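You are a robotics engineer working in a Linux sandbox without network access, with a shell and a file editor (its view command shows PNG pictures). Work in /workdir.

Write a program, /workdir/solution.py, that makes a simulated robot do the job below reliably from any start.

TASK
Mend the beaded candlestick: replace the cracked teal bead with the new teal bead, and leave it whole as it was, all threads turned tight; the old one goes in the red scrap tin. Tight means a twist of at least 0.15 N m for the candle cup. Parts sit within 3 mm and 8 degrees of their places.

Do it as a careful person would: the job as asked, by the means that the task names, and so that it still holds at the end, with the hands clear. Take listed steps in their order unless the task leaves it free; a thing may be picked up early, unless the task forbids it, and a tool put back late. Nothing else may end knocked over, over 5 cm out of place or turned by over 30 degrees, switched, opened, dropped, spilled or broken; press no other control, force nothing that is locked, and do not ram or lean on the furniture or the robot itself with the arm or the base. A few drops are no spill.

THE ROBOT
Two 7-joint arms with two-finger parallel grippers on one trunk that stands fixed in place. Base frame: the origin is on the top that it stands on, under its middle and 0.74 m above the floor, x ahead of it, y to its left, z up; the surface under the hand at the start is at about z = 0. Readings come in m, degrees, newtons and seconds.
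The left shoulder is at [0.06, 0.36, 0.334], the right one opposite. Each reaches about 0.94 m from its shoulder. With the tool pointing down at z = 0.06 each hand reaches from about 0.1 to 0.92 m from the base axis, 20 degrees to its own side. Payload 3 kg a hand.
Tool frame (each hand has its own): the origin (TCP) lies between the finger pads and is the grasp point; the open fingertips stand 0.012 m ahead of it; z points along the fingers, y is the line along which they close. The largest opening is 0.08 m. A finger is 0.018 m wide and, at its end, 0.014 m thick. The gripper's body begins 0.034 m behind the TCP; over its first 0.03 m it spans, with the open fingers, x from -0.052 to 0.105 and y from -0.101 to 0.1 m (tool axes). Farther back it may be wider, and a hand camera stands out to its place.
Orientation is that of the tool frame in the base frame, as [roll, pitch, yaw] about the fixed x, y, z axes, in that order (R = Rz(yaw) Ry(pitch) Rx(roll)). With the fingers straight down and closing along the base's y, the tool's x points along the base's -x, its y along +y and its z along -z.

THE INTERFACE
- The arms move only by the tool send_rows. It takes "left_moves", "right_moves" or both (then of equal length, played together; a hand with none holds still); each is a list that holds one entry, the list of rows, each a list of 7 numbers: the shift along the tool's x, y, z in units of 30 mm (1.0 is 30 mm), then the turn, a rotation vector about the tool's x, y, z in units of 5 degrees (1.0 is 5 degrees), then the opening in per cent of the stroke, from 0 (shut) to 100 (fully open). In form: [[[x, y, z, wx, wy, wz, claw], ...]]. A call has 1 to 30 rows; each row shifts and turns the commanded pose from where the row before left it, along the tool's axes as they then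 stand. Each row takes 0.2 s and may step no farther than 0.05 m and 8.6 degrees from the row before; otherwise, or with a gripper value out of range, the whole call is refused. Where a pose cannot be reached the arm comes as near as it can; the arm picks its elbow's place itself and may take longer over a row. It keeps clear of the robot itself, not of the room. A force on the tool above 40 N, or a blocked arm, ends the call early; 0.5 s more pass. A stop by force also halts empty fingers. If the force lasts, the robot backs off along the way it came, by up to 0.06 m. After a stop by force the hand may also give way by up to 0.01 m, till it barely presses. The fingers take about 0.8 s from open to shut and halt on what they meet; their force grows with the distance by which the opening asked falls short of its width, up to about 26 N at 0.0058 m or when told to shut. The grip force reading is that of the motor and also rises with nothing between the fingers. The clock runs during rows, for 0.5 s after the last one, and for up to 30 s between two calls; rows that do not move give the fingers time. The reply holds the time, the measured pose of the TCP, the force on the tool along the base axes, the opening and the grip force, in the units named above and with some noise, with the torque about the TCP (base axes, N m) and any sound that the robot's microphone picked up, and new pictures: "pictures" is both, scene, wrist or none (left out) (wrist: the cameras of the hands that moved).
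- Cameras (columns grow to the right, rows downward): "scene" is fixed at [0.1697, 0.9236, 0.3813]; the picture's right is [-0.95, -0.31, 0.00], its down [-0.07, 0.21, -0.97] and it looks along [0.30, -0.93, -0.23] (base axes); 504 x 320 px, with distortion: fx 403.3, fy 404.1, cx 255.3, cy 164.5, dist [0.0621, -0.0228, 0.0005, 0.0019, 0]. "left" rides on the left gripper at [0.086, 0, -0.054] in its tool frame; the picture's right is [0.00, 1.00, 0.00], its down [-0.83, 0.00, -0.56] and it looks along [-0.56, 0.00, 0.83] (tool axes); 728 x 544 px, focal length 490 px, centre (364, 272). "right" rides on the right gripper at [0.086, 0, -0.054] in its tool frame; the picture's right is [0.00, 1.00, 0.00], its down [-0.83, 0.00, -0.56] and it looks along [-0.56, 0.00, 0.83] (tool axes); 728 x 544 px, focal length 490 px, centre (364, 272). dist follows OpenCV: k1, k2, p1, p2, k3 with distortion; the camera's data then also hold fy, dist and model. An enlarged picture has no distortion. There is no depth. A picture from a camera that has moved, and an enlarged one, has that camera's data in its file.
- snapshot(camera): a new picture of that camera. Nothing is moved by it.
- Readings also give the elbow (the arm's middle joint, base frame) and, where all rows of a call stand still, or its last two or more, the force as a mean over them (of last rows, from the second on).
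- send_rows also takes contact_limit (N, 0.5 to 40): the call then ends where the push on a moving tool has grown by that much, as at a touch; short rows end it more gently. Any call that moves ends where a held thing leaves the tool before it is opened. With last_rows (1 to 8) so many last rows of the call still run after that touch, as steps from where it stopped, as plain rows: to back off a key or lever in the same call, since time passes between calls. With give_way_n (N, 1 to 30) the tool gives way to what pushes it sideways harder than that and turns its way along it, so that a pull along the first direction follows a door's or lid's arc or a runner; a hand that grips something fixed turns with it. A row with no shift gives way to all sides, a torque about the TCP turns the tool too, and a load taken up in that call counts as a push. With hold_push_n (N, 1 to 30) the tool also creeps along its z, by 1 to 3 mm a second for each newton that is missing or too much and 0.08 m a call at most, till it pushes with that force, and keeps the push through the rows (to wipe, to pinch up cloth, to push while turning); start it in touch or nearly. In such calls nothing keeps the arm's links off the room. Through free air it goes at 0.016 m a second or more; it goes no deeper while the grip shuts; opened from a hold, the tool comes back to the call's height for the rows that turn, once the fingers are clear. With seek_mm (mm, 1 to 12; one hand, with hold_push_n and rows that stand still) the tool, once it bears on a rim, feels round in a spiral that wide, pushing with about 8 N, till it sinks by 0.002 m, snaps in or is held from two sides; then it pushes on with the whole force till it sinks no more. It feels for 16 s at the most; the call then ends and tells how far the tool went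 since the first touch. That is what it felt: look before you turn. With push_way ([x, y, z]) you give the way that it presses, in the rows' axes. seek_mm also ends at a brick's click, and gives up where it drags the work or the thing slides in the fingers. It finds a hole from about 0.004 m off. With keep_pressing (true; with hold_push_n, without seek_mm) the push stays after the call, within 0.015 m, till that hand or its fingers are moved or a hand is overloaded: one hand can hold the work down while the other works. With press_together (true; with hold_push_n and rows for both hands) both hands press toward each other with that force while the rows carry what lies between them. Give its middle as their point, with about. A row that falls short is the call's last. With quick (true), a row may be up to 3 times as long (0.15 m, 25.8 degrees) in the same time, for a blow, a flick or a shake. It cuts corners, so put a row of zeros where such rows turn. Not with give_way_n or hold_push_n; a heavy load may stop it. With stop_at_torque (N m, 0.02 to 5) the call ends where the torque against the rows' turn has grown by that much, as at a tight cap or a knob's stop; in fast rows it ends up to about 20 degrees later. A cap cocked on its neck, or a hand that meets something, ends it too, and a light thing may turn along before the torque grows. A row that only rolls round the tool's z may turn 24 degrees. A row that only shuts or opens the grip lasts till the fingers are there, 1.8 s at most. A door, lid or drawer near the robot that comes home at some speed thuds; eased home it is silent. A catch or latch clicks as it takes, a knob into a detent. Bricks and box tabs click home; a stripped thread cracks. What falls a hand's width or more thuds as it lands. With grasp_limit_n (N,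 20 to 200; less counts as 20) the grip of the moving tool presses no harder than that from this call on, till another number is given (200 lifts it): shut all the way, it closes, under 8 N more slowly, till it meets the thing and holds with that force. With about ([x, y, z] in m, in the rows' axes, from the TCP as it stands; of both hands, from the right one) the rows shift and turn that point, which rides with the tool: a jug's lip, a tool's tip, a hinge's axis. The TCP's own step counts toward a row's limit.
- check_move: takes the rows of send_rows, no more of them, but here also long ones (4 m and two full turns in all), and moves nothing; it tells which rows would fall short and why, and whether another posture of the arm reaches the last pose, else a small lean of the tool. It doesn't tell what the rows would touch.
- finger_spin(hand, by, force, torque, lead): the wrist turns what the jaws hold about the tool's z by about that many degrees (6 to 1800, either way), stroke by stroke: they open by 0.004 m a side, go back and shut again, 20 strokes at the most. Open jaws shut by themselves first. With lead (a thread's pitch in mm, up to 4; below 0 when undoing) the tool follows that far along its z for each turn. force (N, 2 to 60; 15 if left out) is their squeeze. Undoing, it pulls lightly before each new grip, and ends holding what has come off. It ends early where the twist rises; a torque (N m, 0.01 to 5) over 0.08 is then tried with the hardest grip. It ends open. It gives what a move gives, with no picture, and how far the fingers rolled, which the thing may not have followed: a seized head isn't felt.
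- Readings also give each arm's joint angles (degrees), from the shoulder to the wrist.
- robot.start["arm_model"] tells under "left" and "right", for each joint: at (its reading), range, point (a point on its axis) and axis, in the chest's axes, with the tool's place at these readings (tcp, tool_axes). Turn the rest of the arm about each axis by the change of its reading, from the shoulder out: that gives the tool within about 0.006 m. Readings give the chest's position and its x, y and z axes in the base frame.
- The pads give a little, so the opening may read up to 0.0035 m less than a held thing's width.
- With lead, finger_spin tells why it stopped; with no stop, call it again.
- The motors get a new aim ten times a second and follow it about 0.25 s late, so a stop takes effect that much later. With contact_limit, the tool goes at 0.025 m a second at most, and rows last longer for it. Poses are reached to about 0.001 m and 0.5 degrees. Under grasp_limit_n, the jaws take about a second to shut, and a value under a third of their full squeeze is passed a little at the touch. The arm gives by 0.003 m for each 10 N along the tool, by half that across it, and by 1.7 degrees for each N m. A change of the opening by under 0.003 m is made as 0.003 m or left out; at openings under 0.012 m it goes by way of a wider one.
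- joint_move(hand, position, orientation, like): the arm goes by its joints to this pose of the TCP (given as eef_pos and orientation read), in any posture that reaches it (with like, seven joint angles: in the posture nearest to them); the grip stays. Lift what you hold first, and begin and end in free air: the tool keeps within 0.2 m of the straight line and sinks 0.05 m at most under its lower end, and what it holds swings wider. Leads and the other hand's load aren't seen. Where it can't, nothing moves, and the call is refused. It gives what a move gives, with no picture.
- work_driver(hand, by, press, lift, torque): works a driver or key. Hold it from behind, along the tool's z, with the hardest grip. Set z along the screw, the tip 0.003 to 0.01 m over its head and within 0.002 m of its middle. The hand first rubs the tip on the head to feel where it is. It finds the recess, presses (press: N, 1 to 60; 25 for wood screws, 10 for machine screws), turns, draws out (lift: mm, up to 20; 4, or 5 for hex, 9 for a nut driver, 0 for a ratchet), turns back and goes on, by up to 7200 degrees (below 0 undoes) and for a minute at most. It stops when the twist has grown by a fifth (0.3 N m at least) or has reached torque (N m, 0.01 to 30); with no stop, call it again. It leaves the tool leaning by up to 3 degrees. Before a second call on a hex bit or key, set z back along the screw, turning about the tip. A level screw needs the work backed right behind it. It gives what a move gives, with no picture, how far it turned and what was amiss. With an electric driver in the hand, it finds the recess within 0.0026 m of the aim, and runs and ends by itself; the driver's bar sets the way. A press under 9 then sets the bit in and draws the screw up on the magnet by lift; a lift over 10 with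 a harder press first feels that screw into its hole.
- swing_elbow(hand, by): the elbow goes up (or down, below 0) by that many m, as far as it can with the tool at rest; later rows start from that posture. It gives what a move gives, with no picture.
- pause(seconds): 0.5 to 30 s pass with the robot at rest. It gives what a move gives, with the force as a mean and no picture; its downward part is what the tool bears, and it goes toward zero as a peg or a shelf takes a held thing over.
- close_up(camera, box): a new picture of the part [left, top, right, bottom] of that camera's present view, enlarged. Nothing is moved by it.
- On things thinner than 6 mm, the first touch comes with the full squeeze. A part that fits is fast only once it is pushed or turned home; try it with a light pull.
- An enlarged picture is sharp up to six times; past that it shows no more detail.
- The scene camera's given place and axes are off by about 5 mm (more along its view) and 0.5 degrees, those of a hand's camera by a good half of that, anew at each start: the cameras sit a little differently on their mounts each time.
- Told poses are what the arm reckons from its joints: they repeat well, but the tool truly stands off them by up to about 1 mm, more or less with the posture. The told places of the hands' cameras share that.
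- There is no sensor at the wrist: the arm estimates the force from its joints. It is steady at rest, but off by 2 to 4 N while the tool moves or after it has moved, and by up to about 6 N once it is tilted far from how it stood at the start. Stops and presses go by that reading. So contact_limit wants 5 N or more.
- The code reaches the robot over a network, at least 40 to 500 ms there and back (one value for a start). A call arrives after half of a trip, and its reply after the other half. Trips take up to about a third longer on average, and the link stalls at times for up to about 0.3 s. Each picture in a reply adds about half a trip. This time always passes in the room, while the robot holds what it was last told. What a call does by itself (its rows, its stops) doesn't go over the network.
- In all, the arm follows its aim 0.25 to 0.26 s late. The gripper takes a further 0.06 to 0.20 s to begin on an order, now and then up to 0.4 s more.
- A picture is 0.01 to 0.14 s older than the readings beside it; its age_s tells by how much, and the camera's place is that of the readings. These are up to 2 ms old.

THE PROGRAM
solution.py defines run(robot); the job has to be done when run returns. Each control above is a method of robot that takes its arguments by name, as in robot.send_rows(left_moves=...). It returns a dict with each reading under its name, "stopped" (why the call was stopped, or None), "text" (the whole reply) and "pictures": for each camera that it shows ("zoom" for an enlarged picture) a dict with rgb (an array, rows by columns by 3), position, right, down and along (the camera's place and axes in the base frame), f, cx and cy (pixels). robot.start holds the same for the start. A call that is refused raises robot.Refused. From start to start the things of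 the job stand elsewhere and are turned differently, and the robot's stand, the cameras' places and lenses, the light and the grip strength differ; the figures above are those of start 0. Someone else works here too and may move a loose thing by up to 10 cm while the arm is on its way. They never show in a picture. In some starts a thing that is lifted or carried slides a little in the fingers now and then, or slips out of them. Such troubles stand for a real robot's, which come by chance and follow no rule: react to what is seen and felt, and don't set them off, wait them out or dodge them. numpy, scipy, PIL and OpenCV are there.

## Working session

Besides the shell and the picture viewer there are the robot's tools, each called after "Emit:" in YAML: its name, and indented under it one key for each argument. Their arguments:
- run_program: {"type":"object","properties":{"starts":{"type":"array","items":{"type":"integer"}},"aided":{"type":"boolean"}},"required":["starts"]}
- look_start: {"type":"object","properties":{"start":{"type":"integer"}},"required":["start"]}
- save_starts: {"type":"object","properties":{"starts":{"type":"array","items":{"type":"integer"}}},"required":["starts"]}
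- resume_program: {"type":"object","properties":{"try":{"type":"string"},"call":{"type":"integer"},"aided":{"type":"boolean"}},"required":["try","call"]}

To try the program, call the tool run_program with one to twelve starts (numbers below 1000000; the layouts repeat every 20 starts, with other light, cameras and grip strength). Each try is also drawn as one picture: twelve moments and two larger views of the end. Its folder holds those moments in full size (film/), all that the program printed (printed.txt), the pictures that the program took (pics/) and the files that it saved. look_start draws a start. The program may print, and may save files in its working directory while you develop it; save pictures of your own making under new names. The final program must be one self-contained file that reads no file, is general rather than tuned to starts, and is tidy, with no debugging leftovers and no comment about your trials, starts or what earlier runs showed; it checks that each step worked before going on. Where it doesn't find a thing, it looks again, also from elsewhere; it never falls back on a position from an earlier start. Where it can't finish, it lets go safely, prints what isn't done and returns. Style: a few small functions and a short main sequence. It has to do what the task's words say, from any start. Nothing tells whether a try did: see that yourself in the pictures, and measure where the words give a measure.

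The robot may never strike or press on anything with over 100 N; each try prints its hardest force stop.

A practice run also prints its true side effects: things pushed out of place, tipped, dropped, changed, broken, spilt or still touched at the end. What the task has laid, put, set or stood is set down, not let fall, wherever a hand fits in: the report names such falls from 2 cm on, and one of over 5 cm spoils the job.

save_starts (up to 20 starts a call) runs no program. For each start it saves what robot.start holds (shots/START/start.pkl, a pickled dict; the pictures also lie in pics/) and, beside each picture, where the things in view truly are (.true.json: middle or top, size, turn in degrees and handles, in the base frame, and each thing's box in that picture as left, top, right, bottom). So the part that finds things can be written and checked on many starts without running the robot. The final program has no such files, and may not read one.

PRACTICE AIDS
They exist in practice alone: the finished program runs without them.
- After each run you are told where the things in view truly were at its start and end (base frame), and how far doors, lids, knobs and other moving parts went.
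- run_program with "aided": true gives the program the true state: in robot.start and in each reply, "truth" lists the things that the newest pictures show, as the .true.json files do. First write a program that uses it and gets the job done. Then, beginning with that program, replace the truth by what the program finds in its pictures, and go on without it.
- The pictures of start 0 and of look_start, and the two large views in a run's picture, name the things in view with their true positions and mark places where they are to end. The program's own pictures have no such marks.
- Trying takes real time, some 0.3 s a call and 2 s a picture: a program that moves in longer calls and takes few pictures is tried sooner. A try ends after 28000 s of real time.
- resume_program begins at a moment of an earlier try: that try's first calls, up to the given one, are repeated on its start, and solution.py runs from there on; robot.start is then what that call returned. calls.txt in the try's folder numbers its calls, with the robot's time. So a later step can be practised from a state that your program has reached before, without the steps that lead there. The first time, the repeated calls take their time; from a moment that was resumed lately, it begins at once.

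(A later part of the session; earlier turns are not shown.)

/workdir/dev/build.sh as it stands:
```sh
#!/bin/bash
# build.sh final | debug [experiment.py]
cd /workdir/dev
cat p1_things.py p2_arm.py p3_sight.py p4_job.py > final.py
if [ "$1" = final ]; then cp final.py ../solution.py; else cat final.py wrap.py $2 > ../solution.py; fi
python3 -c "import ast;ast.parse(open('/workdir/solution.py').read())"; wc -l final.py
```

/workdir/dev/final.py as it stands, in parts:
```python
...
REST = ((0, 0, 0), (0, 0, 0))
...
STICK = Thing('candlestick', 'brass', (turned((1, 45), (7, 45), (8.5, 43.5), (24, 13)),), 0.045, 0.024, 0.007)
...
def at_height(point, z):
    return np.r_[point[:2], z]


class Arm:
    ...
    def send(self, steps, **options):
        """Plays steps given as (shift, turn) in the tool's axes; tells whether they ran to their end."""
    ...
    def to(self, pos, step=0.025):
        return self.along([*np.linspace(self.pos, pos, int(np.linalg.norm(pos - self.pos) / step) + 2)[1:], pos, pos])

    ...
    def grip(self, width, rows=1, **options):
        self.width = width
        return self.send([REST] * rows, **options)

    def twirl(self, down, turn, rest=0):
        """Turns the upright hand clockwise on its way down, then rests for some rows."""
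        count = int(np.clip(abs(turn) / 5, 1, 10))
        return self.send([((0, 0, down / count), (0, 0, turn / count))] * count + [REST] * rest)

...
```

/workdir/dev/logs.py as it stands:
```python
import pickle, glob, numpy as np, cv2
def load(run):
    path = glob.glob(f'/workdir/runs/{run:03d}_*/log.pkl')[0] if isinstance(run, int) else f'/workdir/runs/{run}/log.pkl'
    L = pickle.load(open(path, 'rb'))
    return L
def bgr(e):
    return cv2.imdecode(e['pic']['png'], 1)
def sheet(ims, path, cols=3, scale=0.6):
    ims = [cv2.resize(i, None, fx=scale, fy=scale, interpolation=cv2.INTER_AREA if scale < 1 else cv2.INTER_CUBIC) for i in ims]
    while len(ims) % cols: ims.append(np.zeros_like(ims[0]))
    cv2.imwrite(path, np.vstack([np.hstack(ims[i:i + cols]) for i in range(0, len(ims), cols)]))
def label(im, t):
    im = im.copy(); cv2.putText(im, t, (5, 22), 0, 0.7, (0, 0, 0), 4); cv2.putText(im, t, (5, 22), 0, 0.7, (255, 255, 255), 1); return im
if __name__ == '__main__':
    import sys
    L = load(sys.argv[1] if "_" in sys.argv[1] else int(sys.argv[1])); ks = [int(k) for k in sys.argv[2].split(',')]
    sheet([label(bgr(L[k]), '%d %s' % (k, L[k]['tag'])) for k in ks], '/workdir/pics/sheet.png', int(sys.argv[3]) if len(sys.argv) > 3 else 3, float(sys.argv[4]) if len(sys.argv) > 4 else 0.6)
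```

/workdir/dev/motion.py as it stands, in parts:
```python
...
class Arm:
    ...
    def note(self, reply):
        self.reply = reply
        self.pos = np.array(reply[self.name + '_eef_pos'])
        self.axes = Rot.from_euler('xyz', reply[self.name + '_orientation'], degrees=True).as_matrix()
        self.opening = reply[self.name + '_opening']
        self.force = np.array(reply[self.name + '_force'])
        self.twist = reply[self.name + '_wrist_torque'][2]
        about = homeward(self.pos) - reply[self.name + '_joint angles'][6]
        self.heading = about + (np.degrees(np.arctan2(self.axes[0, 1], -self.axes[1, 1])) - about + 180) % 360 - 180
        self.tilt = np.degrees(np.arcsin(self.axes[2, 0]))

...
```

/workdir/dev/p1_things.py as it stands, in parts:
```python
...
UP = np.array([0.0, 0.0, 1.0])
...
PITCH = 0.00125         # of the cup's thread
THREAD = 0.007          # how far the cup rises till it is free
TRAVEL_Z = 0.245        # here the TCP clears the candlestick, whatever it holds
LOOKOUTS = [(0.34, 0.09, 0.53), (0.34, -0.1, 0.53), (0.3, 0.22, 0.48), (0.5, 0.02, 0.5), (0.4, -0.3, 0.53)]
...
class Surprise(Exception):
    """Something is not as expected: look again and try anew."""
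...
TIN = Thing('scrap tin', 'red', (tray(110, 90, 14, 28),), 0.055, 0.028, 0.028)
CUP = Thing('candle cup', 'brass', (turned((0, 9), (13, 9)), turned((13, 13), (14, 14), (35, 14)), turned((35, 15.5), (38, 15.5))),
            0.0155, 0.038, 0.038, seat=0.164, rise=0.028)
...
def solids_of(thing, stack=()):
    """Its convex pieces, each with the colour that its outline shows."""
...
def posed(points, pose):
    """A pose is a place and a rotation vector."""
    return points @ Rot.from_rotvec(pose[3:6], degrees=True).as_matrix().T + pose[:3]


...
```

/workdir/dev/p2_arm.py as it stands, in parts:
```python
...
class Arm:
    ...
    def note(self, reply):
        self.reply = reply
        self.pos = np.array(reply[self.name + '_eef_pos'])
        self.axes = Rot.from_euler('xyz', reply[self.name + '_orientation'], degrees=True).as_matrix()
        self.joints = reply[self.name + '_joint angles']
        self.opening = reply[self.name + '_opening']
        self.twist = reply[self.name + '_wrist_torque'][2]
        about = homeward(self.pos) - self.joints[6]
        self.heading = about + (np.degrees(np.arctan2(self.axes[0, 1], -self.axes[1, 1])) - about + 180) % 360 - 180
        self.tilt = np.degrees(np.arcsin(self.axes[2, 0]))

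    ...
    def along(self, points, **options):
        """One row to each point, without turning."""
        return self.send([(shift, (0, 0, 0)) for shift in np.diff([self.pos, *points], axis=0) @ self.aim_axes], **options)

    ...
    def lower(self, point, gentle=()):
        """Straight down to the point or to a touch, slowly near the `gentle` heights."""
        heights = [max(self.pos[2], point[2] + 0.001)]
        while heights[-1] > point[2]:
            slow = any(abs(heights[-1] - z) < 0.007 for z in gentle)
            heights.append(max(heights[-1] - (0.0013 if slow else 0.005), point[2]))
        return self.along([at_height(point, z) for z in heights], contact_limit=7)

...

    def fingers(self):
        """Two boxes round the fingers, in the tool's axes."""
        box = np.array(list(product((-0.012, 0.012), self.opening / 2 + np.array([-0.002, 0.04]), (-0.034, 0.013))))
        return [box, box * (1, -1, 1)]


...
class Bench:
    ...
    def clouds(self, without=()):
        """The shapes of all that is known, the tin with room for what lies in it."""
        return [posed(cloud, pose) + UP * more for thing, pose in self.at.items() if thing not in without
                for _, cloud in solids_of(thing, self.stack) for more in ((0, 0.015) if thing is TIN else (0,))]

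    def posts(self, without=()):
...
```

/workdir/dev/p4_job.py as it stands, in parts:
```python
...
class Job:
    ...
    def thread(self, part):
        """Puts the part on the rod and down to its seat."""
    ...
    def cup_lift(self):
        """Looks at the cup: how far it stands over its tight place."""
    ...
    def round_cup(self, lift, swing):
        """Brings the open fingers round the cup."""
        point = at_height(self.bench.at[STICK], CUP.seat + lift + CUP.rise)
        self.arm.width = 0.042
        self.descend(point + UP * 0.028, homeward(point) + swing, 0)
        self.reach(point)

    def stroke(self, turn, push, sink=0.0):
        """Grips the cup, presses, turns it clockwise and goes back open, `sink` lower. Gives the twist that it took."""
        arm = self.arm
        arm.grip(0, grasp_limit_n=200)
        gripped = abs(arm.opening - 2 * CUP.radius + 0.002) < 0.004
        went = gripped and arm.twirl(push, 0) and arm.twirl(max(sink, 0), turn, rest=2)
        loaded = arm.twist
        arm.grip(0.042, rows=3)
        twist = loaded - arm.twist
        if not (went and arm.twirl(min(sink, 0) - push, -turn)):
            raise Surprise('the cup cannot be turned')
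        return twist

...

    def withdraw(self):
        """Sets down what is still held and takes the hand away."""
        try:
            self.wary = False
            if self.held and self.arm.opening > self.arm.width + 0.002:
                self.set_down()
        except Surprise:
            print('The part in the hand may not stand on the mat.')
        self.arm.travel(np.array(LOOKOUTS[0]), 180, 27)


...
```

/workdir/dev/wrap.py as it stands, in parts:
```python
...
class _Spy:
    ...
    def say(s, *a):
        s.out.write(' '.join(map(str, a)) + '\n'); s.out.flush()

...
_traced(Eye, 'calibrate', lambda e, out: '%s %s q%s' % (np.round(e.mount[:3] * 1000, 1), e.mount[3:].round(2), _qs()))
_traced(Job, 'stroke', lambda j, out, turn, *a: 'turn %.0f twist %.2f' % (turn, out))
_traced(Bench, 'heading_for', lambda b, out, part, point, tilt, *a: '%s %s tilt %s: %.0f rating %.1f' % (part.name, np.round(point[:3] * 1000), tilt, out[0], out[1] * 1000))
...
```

```bash
cd /workdir/dev; cat x3.py x4.py x5.py; sed -n 374,380p ../runs/023_start0/calls.txt | cut -c1-200; cat vt.py
```

```text
def run(robot):
    arm = Arm(robot, 'right'); arm.claw = 0
    p0 = arm.pos.copy(); h = arm.heading
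    DBG.shot(arm, robot.snapshot(camera='right'), 'x')
    for name, dz, limit in (('deep', -0.0025, 200), ('gentle', 0, 22), ('same', 0, 200)):
        p = p0 + UP * dz
        for k in range(8):
            arm.grip(57)
            arm.to(p, step=0.008)
            arm.grip(0, grasp_limit_n=limit)
            ok = arm.to(np.r_[p[:2], 0.175], step=0.008)
            print('#', name, k, ok, arm.pos[2], arm.opening)
            if ok:
                ok = arm.to(p + UP * 0.002, step=0.008)
                if not ok: print('# lost going down')
    arm.grip(57)
    arm.to(np.r_[p[:2], 0.25])
    o = np.array([0.396, 0.296, 0.0295])
    arm.claw = 68
    arm.travel(o + UP * 0.05, 183, 0)
    DBG.shot(arm, robot.snapshot(camera='right'), 'x')
    for k in range(14):
        arm.to(o, step=0.008)
        arm.grip(0)
        ok = arm.to(o + UP * 0.045, step=0.008)
        print('# orange', k, ok, arm.pos[2], arm.opening)
        if not ok: break
        arm.to(o + UP * 0.001, step=0.008)
        arm.grip(68)
    print('\n' * 50)
def run(robot):
    arm = Arm(robot, 'right')
    left = Arm(robot, 'left')
    left.to(np.array([0.30, 0.66, 0.52]))
    left.repose([20, -30, -70, 120, -30, 85, -40])
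    t = [t for t in robot.snapshot(camera='scene')['truth'] if 'foot' in t['name']][0]
    c = np.r_[t['centre'][:2], 0]
    print(c)
    for z, name in ((0.075, 'hi'),):
        arm.travel(c + flat(255) * 0.22 + UP * 0.17, 255, -50)
        r = robot.snapshot(camera='right')
        p = r['pictures']['right']
        A = np.array([p['right'], p['down'], p['along']]).T
        for h in (0.175, 0.125, 0.075, 0.03):
            l = (c + UP * h - p['position']) @ A
            u = l[:2] / l[2] * p['f'] + (364, 272)
            print(u); u[1] = np.clip(u[1], 85, 455)
            w = 80 if h > 0.05 else 110
            robot.close_up(camera='right', box=[int(u[0] - w), int(u[1] - w * 0.75), int(u[0] + w), int(u[1] + w * 0.75)])


def _experiment(robot):
    job = Job(robot)
    job.prepare()

374 676.3 s send_rows
375 677.9 s send_rows
376 682.8 s send_rows
377 682.9 s snapshot
378 684.5 s send_rows
379 685.7 s send_rows
380 687.6 s send_rows
import pickle, glob, time, sys
from logs import load, bgr, sheet, label
for _f in ('p1_things', 'p2_arm', 'p3_sight', 'p4_job'): exec(open('/workdir/dev/%s.py' % _f).read())
np.set_printoptions(suppress=True, linewidth=200)
ALL = {t.name: t for t in (STICK, TIN, CUP, PAN, ORANGE, SPACER, OLD, NEW)}
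def mk(e, mount=None, grey=None):
    pic = dict(e['pic']); pic['rgb'] = bgr(e)[..., ::-1].copy()
    a = Arm.__new__(Arm); a.opening = e['opening']
    hand = [e['pos'] + c @ e['axes'].T for c in a.fingers() + e.get('load', [])]
    grey = e['grey'] if grey is None else grey
    if grey is None: grey = np.percentile(chroma_of(pic)[100:380, 150:580], 20, axis=(0, 1))
    return View(pic, e['mount'] if mount is None else mount, grey, hand)
def bench_of(e):
    b = Bench(); b.board = e['board']; b.at = {ALL[k]: v for k, v in e['at'].items()}; b.stack = [ALL[k] for k in e['stack']]
    return b
def eye_of(e):
    return Eye(None, None, bench_of(e))
TN = {STICK: 'foot', TIN: 'tin', CUP: 'cup', PAN: 'pan', ORANGE: 'orange', SPACER: 'spacer', OLD: 'cracked', NEW: 'new teal'}
def truth(e, thing):
    for t in e['truth'] or []:
        c = t.get('centre') or t['top']
        if TN[thing] in t['name'] and not (thing is SPACER and abs(c[2] - 0.041) < 0.003):
            return np.r_[c, t['yaw'], t.get('tilt', 0)]
XY = (0.02, 0.02)
FULL = [OLD, SPACER, ORANGE, PAN, CUP]
def overlay(v, solids, pose, mount=None, hidden=None, zoom=3, pad=15, size=None):
    mount = v.mount if mount is None else mount
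    hidden = np.zeros_like(v.clear) if hidden is None else hidden
    pts, n, px, seen, total = v.edges(solids, pose, mount, hidden, 3)
    allp = np.concatenate([v.project(posed(c, pose), mount) for _, c in solids])
    c = (allp.min(0) + allp.max(0)) / 2; half = (allp.max(0) - allp.min(0)).max() / 2 + pad
    size = size or 380; z = size / (2 * half)
    M = np.float32([[z, 0, size / 2 - z * c[0]], [0, z, size / 2 - z * c[1]]])
    im = cv2.warpAffine(v.picture['rgb'][..., ::-1].copy(), M, (size, size), flags=cv2.INTER_CUBIC)
    T = lambda p: np.int32(np.round((p * z + M[:, 2]) * 16))
    for _, cl in solids:
        cv2.polylines(im, [cv2.convexHull(T(v.project(posed(cl, pose), mount)))], True, (255, 0, 0), 1, cv2.LINE_AA, 4)
    for p in T(px): cv2.circle(im, tuple(int(a) for a in p), 20, (0, 255, 0), -1, cv2.LINE_AA, 4)
    return im
```

```bash
cd /workdir/dev; cat > x6.py <<'EOF'


def _experiment(robot):
    job = Job(robot); robot.job = job
    arm, bench = job.arm, job.bench
    bench.at[STICK] = np.r_[0.3373, 0.1442, 0.012, 0, 0, 0]
    F = lambda: np.array(arm.reply['right_force'])
    point = at_height(bench.at[STICK], 0.1922)
    job.round_cup(0.0002, 40)
    h = arm.heading
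    for k in range(11):
        arm.grip(0.042, rows=2)
        free = F()
        arm.grip(0, grasp_limit_n=200)
        point[:2] = arm.pos[:2]
        arm.twirl(0.008, 0, rest=2)
        load = F() - free
        arm.send([(arm.aim_axes.T @ at_height(load * 0.00025, 0), (0, 0, 0)), REST, REST])
        load2 = F() - free
        arm.twirl(0, 30, rest=2)
        loaded, load3 = arm.twist, F()
        arm.grip(0.042, rows=3)
        robot.say('    # twist %.2f' % (loaded - arm.twist), load.round(1), load2.round(1), (load3 - F()).round(1))
        arm.twirl(-0.008, -30)
        arm.to(point)
EOF
./build.sh debug x6.py
```

```text
850 final.py
```

Emit:
resume_program:
  try: "023_start0"
  call: 376
  aided: true

```text
start 0: the program ran to its end; ended at 814 s after 93 calls; force stops 0; side effects: none; picture: runs/024_start0/film.png
truly, at the start (base frame, m): candlestick foot middle [0.336, 0.146, 0.093], turned -118.0 degrees; brass spacer middle [0.336, 0.146, 0.041], turned -118.0 degrees; large white bead middle [0.336, 0.146, 0.064], turned -118.0 degrees; new teal bead middle [0.32, 0.331, 0.03], turned -97.0 degrees; brass spacer middle [0.336, 0.146, 0.123], turned -118.0 degrees; large orange bead middle [0.336, 0.146, 0.142], turned -118.0 degrees; drip pan middle [0.336, 0.146, 0.161], turned -118.0 degrees; candle cup middle [0.336, 0.146, 0.183], turned -118.0 degrees; cracked teal bead middle [0.336, 0.146, 0.1], turned -118.0 degrees; candlestick leaflet middle [0.618, 0.148, 0.133], turned -91.0 degrees; red scrap tin middle [0.336, -0.054, 0.026], turned -97.0 degrees; repair board middle [0.321, 0.16, 0.012], turned -97.0 degrees
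truly, at the end (base frame, m): candlestick foot middle [0.34, 0.144, 0.093], turned -165.0 degrees; brass spacer middle [0.34, 0.144, 0.041], turned -165.0 degrees; large white bead middle [0.34, 0.144, 0.064], turned -165.0 degrees; new teal bead middle [0.34, 0.143, 0.1], turned -38.0 degrees; brass spacer middle [0.34, 0.144, 0.123], turned -167.0 degrees; large orange bead middle [0.339, 0.143, 0.142], turned -167.0 degrees; drip pan middle [0.34, 0.144, 0.161], turned -166.0 degrees; candle cup middle [0.34, 0.144, 0.183], turned -2.0 degrees; cracked teal bead middle [0.337, -0.057, 0.037], turned 143.0 degrees; repair board middle [0.321, 0.16, 0.012], turned -97.0 degrees; red scrap tin middle [0.337, -0.053, 0.026], turned -97.0 degrees; candlestick leaflet middle [0.618, 0.148, 0.133], turned -91.0 degrees
```

```bash
cd /workdir/runs; cat > /workdir/dev/f.sh <<'EOF'
#!/bin/bash
# compact view of a debug log, only foot and cup truth
sed -e 's/ q\[[^]]*\]//' -e 's/[|~] \(new\|spacer\|orange\|pan\|scrap\|cracked\) [^|]*//g' -e 's/ t0 / /g' | cut -c1-${1:-170}
EOF
chmod +x /workdir/dev/f.sh; cat 024_start0/debug.txt | /workdir/dev/f.sh
```

```text
  1 t=684 round_cup.descend  r[337.4 144.4 245.5] h281/0 F[-1 -2 1] Tz0.04 op41.7/0  ~ foot 337,145,93 y-112 | cup 337,145,183 y-142 
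  2 t=686 round_cup.descend  r[337.6 143.6 219.8] h281/0 F[0 0 2] Tz0.08 op41.7/0  ~ 
  3 t=688 round_cup.reach  r[336.8 144.4 192.3] h281/0 F[1 -1 2] Tz0.08 op41.7/0  ~ 
  4 t=689 round_cup.reach  r[336.8 144.3 192.5] h281/0 F[1 -1 3] Tz0.08 op41.7/0  ~ 
  5 t=690   r[337.5 143.5 192.2] h281/0 F[1 -1 2] Tz0.05 op41.7/0  ~ 
  6 t=691   r[337.2 143.5 192.2] h281/0 F[0 -2 2] Tz0.02 op28.8/26  ~ 
  7 t=692   r[337.5 144.3 192.5] h281/0 F[-4 -6 17] Tz0.03 op28.8/26  
  8 t=693   r[337.2 143.9 192.4] h281/0 F[-4 -5 17] Tz0.05 op28.8/26  
  9 t=695   r[336.3 143.8 192.0] h251/-0 F[-3 -4 17] Tz0.08 op28.8/26  ~ cup 337,145,183 y-172
 10 t=697   r[336.2 143.7 192.0] h251/-0 F[-2 -2 1] Tz0.05 op41.7/0  ~ 
    # twist 0.03 [-5.4 -4.9 14.9] [-5.5 -3.4 14.8] [-1.2 -1.7 16.4]
 11 t=699   r[336.0 142.5 191.8] h281/0 F[-1 -0 1] Tz0.00 op41.7/0  ~ 
 12 t=700   r[336.9 143.9 192.7] h281/0 F[-1 -1 -1] Tz0.02 op41.7/0  ~ 
 13 t=701   r[336.9 143.9 192.8] h281/0 F[-1 -1 -1] Tz0.03 op41.7/0  ~ 
 14 t=702   r[337.1 143.9 192.8] h281/0 F[-1 -1 -1] Tz0.01 op28.8/26  ~ 
 15 t=704   r[337.2 144.2 192.7] h281/0 F[-4 -8 16] Tz0.02 op28.8/26  
 16 t=705   r[337.2 144.0 192.6] h281/0 F[-2 -1 14] Tz-0.03 op28.8/26  
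 17 t=707   r[336.5 144.1 192.4] h252/-0 F[-6 -3 16] Tz0.14 op28.8/26  | cup 337,145,183 y159
 18 t=709   r[336.4 144.1 192.3] h252/-0 F[-3 1 1] Tz0.10 op41.7/0  
    # twist 0.04 [-3.  -6.1 17.2] [-0.7  0.4 15.3] [-2.1 -3.8 15.3]
 19 t=710   r[336.8 142.0 192.1] h281/-0 F[-0 0 2] Tz0.06 op41.7/0  ~ 
 20 t=712   r[337.3 144.3 192.6] h281/0 F[0 -3 2] Tz0.04 op41.7/0  ~ 
 21 t=713   r[337.3 144.3 192.6] h281/0 F[-0 -3 2] Tz0.04 op41.7/0  ~ 
 22 t=714   r[337.2 144.3 192.6] h281/0 F[-0 -2 2] Tz0.04 op28.8/26  ~ 
 23 t=715   r[337.4 144.6 192.6] h281/-0 F[-3 -8 19] Tz0.04 op28.8/26  
 24 t=716   r[337.3 144.4 192.5] h281/-0 F[-1 -4 18] Tz0.07 op28.8/27  ~ 
 25 t=718   r[336.8 144.4 192.2] h252/-0 F[-4 -1 17] Tz0.17 op28.8/26  ~ cup 337,145,183 y129
 26 t=720   r[336.7 144.3 192.0] h252/-0 F[-2 0 2] Tz0.14 op41.7/0  ~ 
    # twist 0.03 [-3.  -5.5 17.4] [-0.7 -1.  16.2] [-1.8 -1.3 14.4]
 27 t=722   r[336.5 143.1 192.5] h282/0 F[-1 -3 0] Tz0.06 op41.7/0  ~ 
 28 t=723   r[337.0 144.6 192.2] h281/0 F[-2 -3 1] Tz0.06 op41.7/0  ~ 
 29 t=724   r[337.0 144.6 192.2] h281/0 F[-2 -3 1] Tz0.07 op41.7/0  ~ 
 30 t=725   r[337.1 144.6 192.2] h281/0 F[-2 -3 1] Tz0.06 op28.8/26  ~ 
 31 t=726   r[337.1 144.8 192.1] h281/0 F[-3 -8 18] Tz0.07 op28.8/26  
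 32 t=727   r[337.2 144.8 192.1] h281/0 F[-4 -5 17] Tz0.05 op28.8/26  
 33 t=730   r[336.5 144.7 191.7] h252/-0 F[-2 -0 19] Tz0.13 op28.8/26  ~ cup 337,145,183 y100
 34 t=731   r[336.5 144.7 191.7] h252/-0 F[-0 -2 3] Tz0.05 op41.7/0  ~ 
    # twist 0.08 [-1.5 -4.5 16.8] [-1.6 -2.4 16.3] [-2.   1.6 15.9]
 35 t=733   r[336.8 143.0 191.8] h282/0 F[-0 -1 1] Tz0.06 op41.7/0  ~ 
 36 t=734   r[336.7 143.9 191.8] h281/0 F[-1 0 2] Tz0.13 op41.7/0  ~ 
 37 t=735   r[336.7 143.9 191.8] h281/0 F[-1 0 2] Tz0.12 op41.7/0  ~ 
 38 t=736   r[337.2 144.0 191.8] h281/0 F[1 -0 2] Tz0.14 op28.8/26  
 39 t=737   r[337.3 144.2 191.8] h281/0 F[-1 -6 19] Tz0.13 op28.8/26  | cup 337,146,183 y100
 40 t=738   r[337.3 144.2 191.8] h281/0 F[-1 -3 18] Tz0.13 op28.8/25  ~ foot 337,146,93 y-112
 41 t=740   r[336.9 143.7 188.9] h252/-0 F[-1 -2 11] Tz0.27 op28.0/26  ~ foot 338,145,93 y-113 | cup 338,145,183 y87
 42 t=743   r[336.8 143.7 188.9] h252/-0 F[-1 -1 1] Tz0.09 op42.0/0  ~ 
    # twist 0.18 [ 0.4 -6.7 17.2] [ 0.5 -3.8 16.6] [-0.3 -0.9  9.9]
 43 t=745   r[336.9 143.1 191.7] h282/0 F[-0 -0 1] Tz-0.03 op42.0/0  ~ 
 44 t=746   r[337.0 143.2 192.0] h281/0 F[-2 -1 2] Tz0.04 op42.0/0  ~ 
 45 t=747   r[336.9 143.2 192.0] h281/0 F[-2 -1 2] Tz0.03 op42.0/0  ~ 
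 46 t=748   r[337.4 143.3 192.1] h281/0 F[2 1 3] Tz0.02 op28.0/27  ~ 
 47 t=749   r[337.5 143.9 192.3] h281/0 F[-2 -6 22] Tz0.02 op28.0/26  ~ 
 48 t=750   r[337.5 143.8 192.3] h281/-0 F[-1 -3 20] Tz0.04 op28.0/26  ~ 
 49 t=752   r[336.9 143.9 192.0] h252/-0 F[-3 -2 16] Tz0.28 op28.0/26  | cup 338,145,183 y58
 50 t=754   r[336.8 143.9 191.9] h252/-0 F[-1 -1 2] Tz0.03 op42.0/0  ~ 
    # twist 0.25 [-0.1 -5.1 19.7] [ 0.8 -2.1 17.8] [-1.9 -1.5 14.4]
 51 t=756   r[337.2 142.8 192.0] h281/0 F[-1 -1 2] Tz0.11 op42.0/0  ~ 
 52 t=757   r[337.3 142.7 191.9] h281/0 F[-1 -1 2] Tz0.12 op42.0/0  ~ 
 53 t=758   r[337.3 142.7 191.9] h281/0 F[-1 -1 2] Tz0.12 op42.0/0  ~ 
 54 t=759   r[337.7 142.8 191.9] h281/0 F[1 -1 2] Tz0.08 op28.0/26  
 55 t=760   r[337.8 143.0 191.9] h281/0 F[-2 -6 17] Tz0.08 op28.0/26  
 56 t=762   r[337.8 142.9 191.9] h281/0 F[-0 -4 19] Tz0.11 op28.0/27  ~ 
 57 t=764   r[336.9 143.1 189.3] h252/-0 F[1 1 14] Tz0.27 op28.8/26  ~ foot 338,145,93 y-123 | cup 338,145,183 y42
 58 t=766   r[336.9 143.1 189.2] h252/-0 F[-1 0 3] Tz0.10 op41.7/0  ~ 
    # twist 0.17 [-0.9 -5.  15.5] [ 0.8 -2.9 17.3] [ 2.7  0.4 11.1]
 59 t=767   r[337.4 141.5 192.2] h281/0 F[-1 1 -0] Tz0.03 op41.7/0  ~ 
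 60 t=768   r[337.4 142.7 192.2] h281/0 F[-2 0 0] Tz0.06 op41.7/0  ~ 
 61 t=770   r[337.4 142.7 192.2] h281/0 F[-2 -0 0] Tz0.07 op41.7/0  ~ 
 62 t=771   r[337.9 142.8 192.2] h281/0 F[1 0 2] Tz0.09 op28.8/26  ~ 
 63 t=772   r[338.4 143.4 192.1] h281/0 F[-2 -6 18] Tz0.05 op28.8/26  ~ 
 64 t=773   r[338.4 143.4 192.1] h281/0 F[-2 -3 18] Tz0.04 op28.8/26  ~ 
 65 t=775   r[337.1 142.3 188.9] h252/0 F[-2 -3 12] Tz0.23 op28.0/26  ~ foot 338,144,93 y-136 | cup 338,144,183 y29
 66 t=777   r[337.0 142.3 188.9] h252/0 F[-2 -2 0] Tz0.04 op42.0/0  ~ 
    # twist 0.19 [-0.9 -5.8 17.8] [-0.9 -3.1 17.3] [ 0.1 -0.9 11.3]
 67 t=779   r[337.0 141.1 192.5] h281/0 F[-1 -2 0] Tz-0.02 op42.0/0  ~ 
 68 t=780   r[338.1 143.2 191.9] h281/0 F[-2 -1 2] Tz-0.09 op42.0/0  ~ 
 69 t=781   r[338.2 143.1 191.9] h281/0 F[-2 -1 1] Tz-0.09 op42.0/0  ~ 
 70 t=782   r[338.0 143.1 192.0] h282/0 F[-3 -2 2] Tz-0.07 op28.0/26  ~ 
 71 t=784   r[338.1 143.6 191.9] h282/-0 F[-5 -7 18] Tz-0.02 op28.0/27  ~ foot 338,145,93 y-136 | cup 338,145,183 y28
 72 t=785   r[338.0 143.3 191.9] h282/-0 F[-3 -4 19] Tz-0.03 op28.0/26  ~ foot 338,144,93 y-136 
 73 t=787   r[338.0 143.3 188.3] h252/-0 F[0 0 11] Tz0.07 op28.6/26  ~ foot 339,144,93 y-145 | cup 339,144,183 y18
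 74 t=789   r[338.0 143.3 188.3] h252/-0 F[0 -1 3] Tz0.01 op41.7/0  ~ foot 339,145,93 y-145
    # twist 0.06 [-3.6 -5.7 17.1] [-1.2 -2.5 17.8] [-0.3  1.2  8.2]
 75 t=790   r[337.0 141.6 191.0] h282/0 F[-1 -0 1] Tz0.00 op41.7/0  ~ 
 76 t=792   r[338.2 143.4 192.8] h281/0 F[-2 -2 2] Tz0.01 op41.7/0  ~ 
 77 t=792   r[338.2 143.4 192.8] h281/0 F[-2 -2 2] Tz0.02 op41.7/0  ~ 
 78 t=794   r[338.9 143.3 192.7] h281/0 F[1 -0 2] Tz-0.03 op28.6/26  ~ foot 339,144,93 y-145 
 79 t=795   r[339.0 143.5 192.6] h281/0 F[-1 -5 19] Tz-0.04 op28.6/26  ~ foot 339,145,93 y-145 | cup 339,145,183 y18
 80 t=796   r[339.0 143.5 192.6] h281/0 F[-2 -3 18] Tz-0.03 op28.6/26  ~ 
 81 t=798   r[338.2 143.5 189.5] h252/-0 F[-1 -1 10] Tz0.28 op28.6/26  ~ foot 339,144,93 y-158 | cup 339,144,183 y5
 82 t=800   r[338.1 143.4 189.5] h252/-0 F[-1 -1 -0] Tz0.08 op41.7/0  ~ 
    # twist 0.20 [ 0.5 -3.7 16.8] [ 0.  -1.8 16.5] [-0.3 -0.3 10.1]
 83 t=802   r[337.9 142.2 192.2] h281/0 F[-2 -1 1] Tz0.07 op41.7/0  ~ 
 84 t=803   r[339.2 143.1 192.6] h281/0 F[-0 -2 0] Tz0.09 op41.7/0  ~ 
 85 t=804   r[339.2 143.1 192.6] h281/0 F[-0 -2 0] Tz0.09 op41.7/0  ~ 
 86 t=805   r[338.8 143.1 192.5] h281/0 F[-3 -2 0] Tz0.09 op28.6/26  
 87 t=806   r[338.6 143.5 192.5] h281/0 F[-5 -7 18] Tz0.11 op28.6/26  
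 88 t=807   r[338.4 143.1 192.4] h281/0 F[-3 -6 18] Tz0.15 op28.6/26  
 89 t=809   r[339.1 142.8 188.7] h252/0 F[1 -1 10] Tz0.25 op28.0/26  ~ foot 340,144,93 y-165 | cup 340,144,183 y-2
 90 t=811   r[339.1 142.8 188.7] h252/0 F[1 -1 3] Tz0.08 op42.0/0  ~ 
    # twist 0.17 [-4.8 -5.6 18.1] [-3.1 -4.2 17.6] [-0.2 -0.4  7.4]
 91 t=813   r[338.2 142.1 192.5] h281/0 F[1 -3 1] Tz0.10 op42.0/0  ~ 
 92 t=814   r[338.7 143.0 192.2] h281/0 F[0 -1 0] Tz0.17 op42.0/0  ~ 
 93 SHOT 0   ~ 
```

```bash
cd /workdir/dev; python3 - <<'EOF'
import re
def sub(f, a, b):
    s = open(f).read(); assert s.count(a) == 1, (f, a, s.count(a)); open(f, 'w').write(s.replace(a, b))
sub('p2_arm.py', '''        """The shapes of all that is known, the tin with room for what lies in it."""
        return [posed(cloud, pose) + UP * more for thing, pose in self.at.items() if thing not in without
                for _, cloud in solids_of(thing, self.stack) for more in ((0, 0.015) if thing is TIN else (0,))]
''', '''        """The shapes of all that is known, with room for what lies in the tin and for the loosened cup."""
        return [posed(cloud, pose) + UP * more for thing, pose in self.at.items() if thing not in without
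                for _, cloud in solids_of(thing, self.stack) for more in {0, {TIN: 0.015, STICK: THREAD}.get(thing, 0)}]
''')
sub('p2_arm.py', '''        self.twist = reply[self.name + '_wrist_torque'][2]
''', '''        self.force = np.array(reply[self.name + '_force'])
        self.twist = reply[self.name + '_wrist_torque'][2]
''')
sub('p2_arm.py', '''    def fingers(self):''', '''    def press(self, depth):
        """Presses down on what is held, then gives way to the sideways force that this makes."""
        free = self.force
        return self.twirl(depth, 0, rest=2) and self.along([self.pos + at_height(self.force - free, 0) * 0.0003])

    def fingers(self):''')
s = open('p4_job.py').read()
i, j = s.index('    def stroke(self'), s.index('    def withdraw(self')
s = s[:i] + '''    def stroke(self, turn, push=0.0, sink=0.0):
        """Grips the cup, presses, turns it clockwise and goes back open, `sink` lower. Gives the twist that it took."""
        arm = self.arm
        arm.grip(0, grasp_limit_n=200)
        end = arm.pos - UP * sink
        went = abs(arm.opening - 2 * CUP.radius + 0.002) < 0.004 and (not push or arm.press(push))
        went = went and arm.twirl(max(sink, 0), turn, rest=2)
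        loaded = arm.twist
        arm.grip(0.042, rows=3)
        twist = loaded - arm.twist
        if not (went and arm.twirl(min(sink, 0) - push, -turn) and (not push or arm.to(end))):
            raise Surprise('the cup cannot be turned')
        return twist

    def unscrew(self):
        lift = self.cup_lift()
        self.round_cup(lift, -70)
        if lift < PITCH:
            self.stroke(-75, push=0.0055)
        for _ in range(int((THREAD - lift + PITCH) / PITCH * 1.5 + 1)):
            self.stroke(-240, sink=-0.0007)
        if self.cup_lift() < THREAD - 0.0012:
            raise Surprise('the cup has not come free')

    def screw(self):
        """Runs the cup nearly home by eye, then tightens it by feel, pressing so that the foot stays put."""
        self.thread(CUP)
        for _ in range(5):
            lift = self.cup_lift()
            if lift < 0.0006:
                break
            turn = (0.85 * lift - 0.0002) / PITCH * 360
            count = int(turn / 240) + 1
            self.round_cup(lift, 170)
            for _ in range(count):
                self.stroke(turn / count, 0.0015, turn / count / 360 * PITCH)
        self.round_cup(lift, 40)
        firm = 0
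        for _ in range(18):
            firm += self.stroke(20 if firm else 30, push=0.006) > TIGHT
            if firm == 2:
                break
        if firm < 2 or self.cup_lift() > 0.001:
            raise Surprise('the cup is not tight')

''' + s[j:]
open('p4_job.py', 'w').write(s)
sub('p1_things.py', "TRAVEL_Z = 0.245 ", "TIGHT = 0.16            # twist in N m\nTRAVEL_Z = 0.245 ")
sub('wrap.py', "lambda j, out, turn, *a: 'turn %.0f twist %.2f' % (turn, out))", "lambda j, out, turn, *a: 'turn %.0f twist %.2f' % (turn, out))")
EOF
./build.sh debug
```

```text
860 final.py
```

Emit:
run_program:
  starts: [1,2,4,5,6,7]
  aided: true

```text
start 1: the program ran to its end; ended at 910 s after 497 calls; force stops 0; side effects: none; picture: runs/025_start1/film.png
truly, at the start (base frame, m): candlestick foot middle [0.323, -0.018, 0.093], turned -113.0 degrees; brass spacer middle [0.323, -0.018, 0.041], turned -113.0 degrees; large white bead middle [0.323, -0.018, 0.064], turned -113.0 degrees; new teal bead middle [0.317, 0.182, 0.03], turned -92.0 degrees; brass spacer middle [0.323, -0.018, 0.123], turned -113.0 degrees; large orange bead middle [0.323, -0.018, 0.142], turned -113.0 degrees; drip pan middle [0.323, -0.018, 0.161], turned -113.0 degrees; candle cup middle [0.323, -0.018, 0.183], turned -113.0 degrees; cracked teal bead middle [0.323, -0.018, 0.1], turned -113.0 degrees; scrap tin top [0.364, -0.2, 0.016], turned -92.0 degrees; candlestick leaflet middle [0.593, 0.015, 0.133], turned -87.0 degrees; red scrap tin middle [0.364, -0.2, 0.026], turned -92.0 degrees
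truly, at the end (base frame, m): candlestick foot middle [0.324, -0.016, 0.093], turned -112.0 degrees; brass spacer middle [0.324, -0.016, 0.041], turned -112.0 degrees; large white bead middle [0.324, -0.016, 0.064], turned -112.0 degrees; new teal bead middle [0.324, -0.016, 0.1], turned 109.0 degrees; brass spacer middle [0.324, -0.017, 0.123], turned -124.0 degrees; large orange bead middle [0.324, -0.017, 0.142], turned -117.0 degrees; drip pan middle [0.325, -0.016, 0.161], turned -107.0 degrees; candle cup middle [0.324, -0.016, 0.183], turned 149.0 degrees; cracked teal bead middle [0.363, -0.196, 0.037], turned -177.0 degrees; scrap tin top [0.364, -0.199, 0.016], turned -92.0 degrees
Looking again: something is in the way of the fingers.
Looking again: something is in the way of the fingers.
Looking again: something is in the way of the fingers.
Looking again: something is in the way of the fingers.
Looking again: the part slipped from the fingers.
The candlestick is mended.

start 2: the program ran to its end; ended at 847 s after 435 calls; force stops 0; side effects: none; picture: runs/025_start2/film.png
truly, at the start (base frame, m): candlestick foot middle [0.272, 0.123, 0.093], turned -88.0 degrees; brass spacer middle [0.272, 0.123, 0.041], turned -88.0 degrees; large white bead middle [0.272, 0.123, 0.064], turned -88.0 degrees; new teal bead middle [0.329, 0.249, 0.03], turned -97.0 degrees; brass spacer middle [0.272, 0.123, 0.123], turned -88.0 degrees; large orange bead middle [0.272, 0.123, 0.142], turned -88.0 degrees; drip pan middle [0.272, 0.123, 0.161], turned -88.0 degrees; candle cup middle [0.272, 0.123, 0.183], turned -88.0 degrees; cracked teal bead middle [0.272, 0.123, 0.1], turned -88.0 degrees; scrap tin top [0.344, -0.136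, 0.016], turned -97.0 degrees; candlestick leaflet middle [0.619, 0.052, 0.133], turned -88.0 degrees
truly, at the end (base frame, m): candlestick foot middle [0.273, 0.126, 0.093], turned -90.0 degrees; brass spacer middle [0.273, 0.126, 0.041], turned -90.0 degrees; large white bead middle [0.273, 0.126, 0.064], turned -90.0 degrees; new teal bead middle [0.273, 0.126, 0.1], turned -9.0 degrees; brass spacer middle [0.273, 0.126, 0.123], turned -89.0 degrees; large orange bead middle [0.274, 0.126, 0.142], turned -105.0 degrees; drip pan middle [0.274, 0.126, 0.161], turned -87.0 degrees; candle cup middle [0.273, 0.126, 0.183], turned 136.0 degrees; cracked teal bead middle [0.343, -0.134, 0.037], turned -173.0 degrees; scrap tin top [0.344, -0.135, 0.016], turned -97.0 degrees
The candlestick is mended.

start 4: the program ran to its end; ended at 781 s after 440 calls; force stops 0; side effects: none; picture: runs/025_start4/film.png
truly, at the start (base frame, m): candlestick foot middle [0.405, 0.243, 0.093], turned -77.0 degrees; brass spacer middle [0.405, 0.243, 0.041], turned -77.0 degrees; large white bead middle [0.405, 0.243, 0.064], turned -77.0 degrees; new teal bead middle [0.331, 0.335, 0.03], turned -94.0 degrees; brass spacer middle [0.405, 0.243, 0.123], turned -77.0 degrees; large orange bead middle [0.405, 0.243, 0.142], turned -77.0 degrees; drip pan middle [0.405, 0.243, 0.161], turned -77.0 degrees; candle cup middle [0.405, 0.243, 0.183], turned -77.0 degrees; cracked teal bead middle [0.405, 0.243, 0.1], turned -77.0 degrees; scrap tin top [0.349, 0.102, 0.016], turned -111.0 degrees; candlestick leaflet middle [0.609, 0.173, 0.133], turned -89.0 degrees; red scrap tin middle [0.349, 0.102, 0.026], turned -111.0 degrees; repair board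 middle [0.339, 0.164, 0.012], turned -94.0 degrees
truly, at the end (base frame, m): candlestick foot middle [0.405, 0.244, 0.093], turned -83.0 degrees; brass spacer middle [0.405, 0.244, 0.041], turned -84.0 degrees; large white bead middle [0.405, 0.245, 0.064], turned -84.0 degrees; new teal bead middle [0.406, 0.244, 0.1], turned -5.0 degrees; brass spacer middle [0.405, 0.245, 0.123], turned -87.0 degrees; large orange bead middle [0.405, 0.244, 0.142], turned -80.0 degrees; drip pan middle [0.405, 0.245, 0.161], turned -84.0 degrees; candle cup middle [0.405, 0.244, 0.183], turned 156.0 degrees; cracked teal bead middle [0.351, 0.104, 0.037], turned -112.0 degrees; scrap tin top [0.349, 0.102, 0.016], turned -111.0 degrees
The candlestick is mended.

start 5: the program ran to its end; ended at 582 s after 292 calls; force stops 0; side effects: none; picture: runs/025_start5/film.png
truly, at the start (base frame, m): candlestick foot middle [0.263, 0.116, 0.093], turned -88.0 degrees; brass spacer middle [0.263, 0.116, 0.041], turned -88.0 degrees; large white bead middle [0.263, 0.116, 0.064], turned -88.0 degrees; new teal bead middle [0.283, 0.266, 0.03], turned -91.0 degrees; brass spacer middle [0.263, 0.116, 0.123], turned -88.0 degrees; large orange bead middle [0.263, 0.116, 0.142], turned -88.0 degrees; drip pan middle [0.263, 0.116, 0.161], turned -88.0 degrees; candle cup middle [0.263, 0.116, 0.183], turned -88.0 degrees; cracked teal bead middle [0.263, 0.116, 0.1], turned -88.0 degrees; scrap tin top [0.337, -0.115, 0.016], turned -91.0 degrees; candlestick leaflet middle [0.552, 0.127, 0.133], turned -90.0 degrees; red scrap tin middle [0.337, -0.115, 0.026], turned -91.0 degrees; repair board middle [0.301, 0.095, 0.012], turned -91.0 degrees
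truly, at the end (base frame, m): candlestick foot middle [0.264, 0.116, 0.093], turned -85.0 degrees; brass spacer middle [0.264, 0.116, 0.041], turned -85.0 degrees; large white bead middle [0.264, 0.116, 0.064], turned -85.0 degrees; new teal bead middle [0.264, 0.116, 0.1], turned 55.0 degrees; brass spacer middle [0.265, 0.116, 0.123], turned -87.0 degrees; large orange bead middle [0.264, 0.116, 0.142], turned -84.0 degrees; drip pan middle [0.264, 0.117, 0.162], turned -84.0 degrees; candle cup middle [0.351, 0.303, 0.031], turned 61.0 degrees; cracked teal bead middle [0.338, -0.116, 0.037], turned -166.0 degrees; scrap tin top [0.337, -0.115, 0.016], turned -91.0 degrees
Looking again: the candle cup is not where it was.
Looking again: the candle cup is not where it was.
Looking again: the candle cup is not where it was.
Looking again: the candle cup is not where it was.
Looking again: the candle cup is not where it was.
Looking again: the candle cup is not where it was.
Stopped: no success after several tries. Not done: screw the cup on tight

start 6: the program ran to its end; ended at 928 s after 436 calls; force stops 0; side effects: none; picture: runs/025_start6/film.png
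truly, at the start (base frame, m): candlestick foot middle [0.267, 0.227, 0.093], turned -108.0 degrees; brass spacer middle [0.267, 0.227, 0.041], turned -108.0 degrees; large white bead middle [0.267, 0.227, 0.064], turned -108.0 degrees; new teal bead middle [0.289, 0.352, 0.03], turned -94.0 degrees; brass spacer middle [0.267, 0.227, 0.123], turned -108.0 degrees; large orange bead middle [0.267, 0.227, 0.142], turned -108.0 degrees; drip pan middle [0.267, 0.227, 0.161], turned -108.0 degrees; candle cup middle [0.267, 0.227, 0.183], turned -108.0 degrees; cracked teal bead middle [0.267, 0.227, 0.1], turned -108.0 degrees; scrap tin top [0.325, -0.031, 0.016], turned -94.0 degrees; candlestick leaflet middle [0.568, 0.18, 0.133], turned -88.0 degrees; red scrap tin middle [0.325, -0.031, 0.026], turned -94.0 degrees; repair board middle [0.298, 0.181, 0.012], turned -94.0 degrees
truly, at the end (base frame, m): candlestick foot middle [0.267, 0.224, 0.093], turned -121.0 degrees; brass spacer middle [0.267, 0.223, 0.041], turned -121.0 degrees; large white bead middle [0.267, 0.223, 0.064], turned -121.0 degrees; new teal bead middle [0.267, 0.223, 0.1], turned -53.0 degrees; brass spacer middle [0.266, 0.224, 0.123], turned -124.0 degrees; large orange bead middle [0.267, 0.224, 0.142], turned -122.0 degrees; drip pan middle [0.267, 0.224, 0.161], turned -123.0 degrees; candle cup middle [0.267, 0.224, 0.183], turned 107.0 degrees; cracked teal bead middle [0.325, -0.033, 0.037], turned -119.0 degrees; scrap tin top [0.326, -0.031, 0.016], turned -94.0 degrees
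The candlestick is mended.

start 7: the program ran to its end; ended at 751 s after 423 calls; force stops 0; side effects: none; picture: runs/025_start7/film.png
truly, at the start (base frame, m): candlestick foot middle [0.39, 0.168, 0.093], turned -104.0 degrees; brass spacer middle [0.39, 0.168, 0.041], turned -104.0 degrees; large white bead middle [0.39, 0.168, 0.064], turned -104.0 degrees; new teal bead middle [0.332, 0.296, 0.03], turned -91.0 degrees; brass spacer middle [0.39, 0.168, 0.123], turned -104.0 degrees; large orange bead middle [0.39, 0.168, 0.142], turned -104.0 degrees; drip pan middle [0.39, 0.168, 0.161], turned -104.0 degrees; candle cup middle [0.39, 0.168, 0.183], turned -104.0 degrees; cracked teal bead middle [0.39, 0.168, 0.1], turned -104.0 degrees; candlestick leaflet middle [0.603, 0.082, 0.133], turned -90.0 degrees; repair board middle [0.348, 0.126, 0.012], turned -91.0 degrees
truly, at the end (base frame, m): candlestick foot middle [0.393, 0.168, 0.093], turned -113.0 degrees; brass spacer middle [0.393, 0.168, 0.041], turned -113.0 degrees; large white bead middle [0.393, 0.168, 0.064], turned -113.0 degrees; new teal bead middle [0.394, 0.168, 0.1], turned 65.0 degrees; brass spacer middle [0.394, 0.168, 0.123], turned -112.0 degrees; large orange bead middle [0.393, 0.167, 0.142], turned -113.0 degrees; drip pan middle [0.393, 0.167, 0.161], turned -113.0 degrees; candle cup middle [0.393, 0.168, 0.183], turned 126.0 degrees; cracked teal bead middle [0.384, -0.083, 0.037], turned 137.0 degrees; scrap tin top [0.384, -0.085, 0.016], turned -91.0 degrees
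The candlestick is mended.
```

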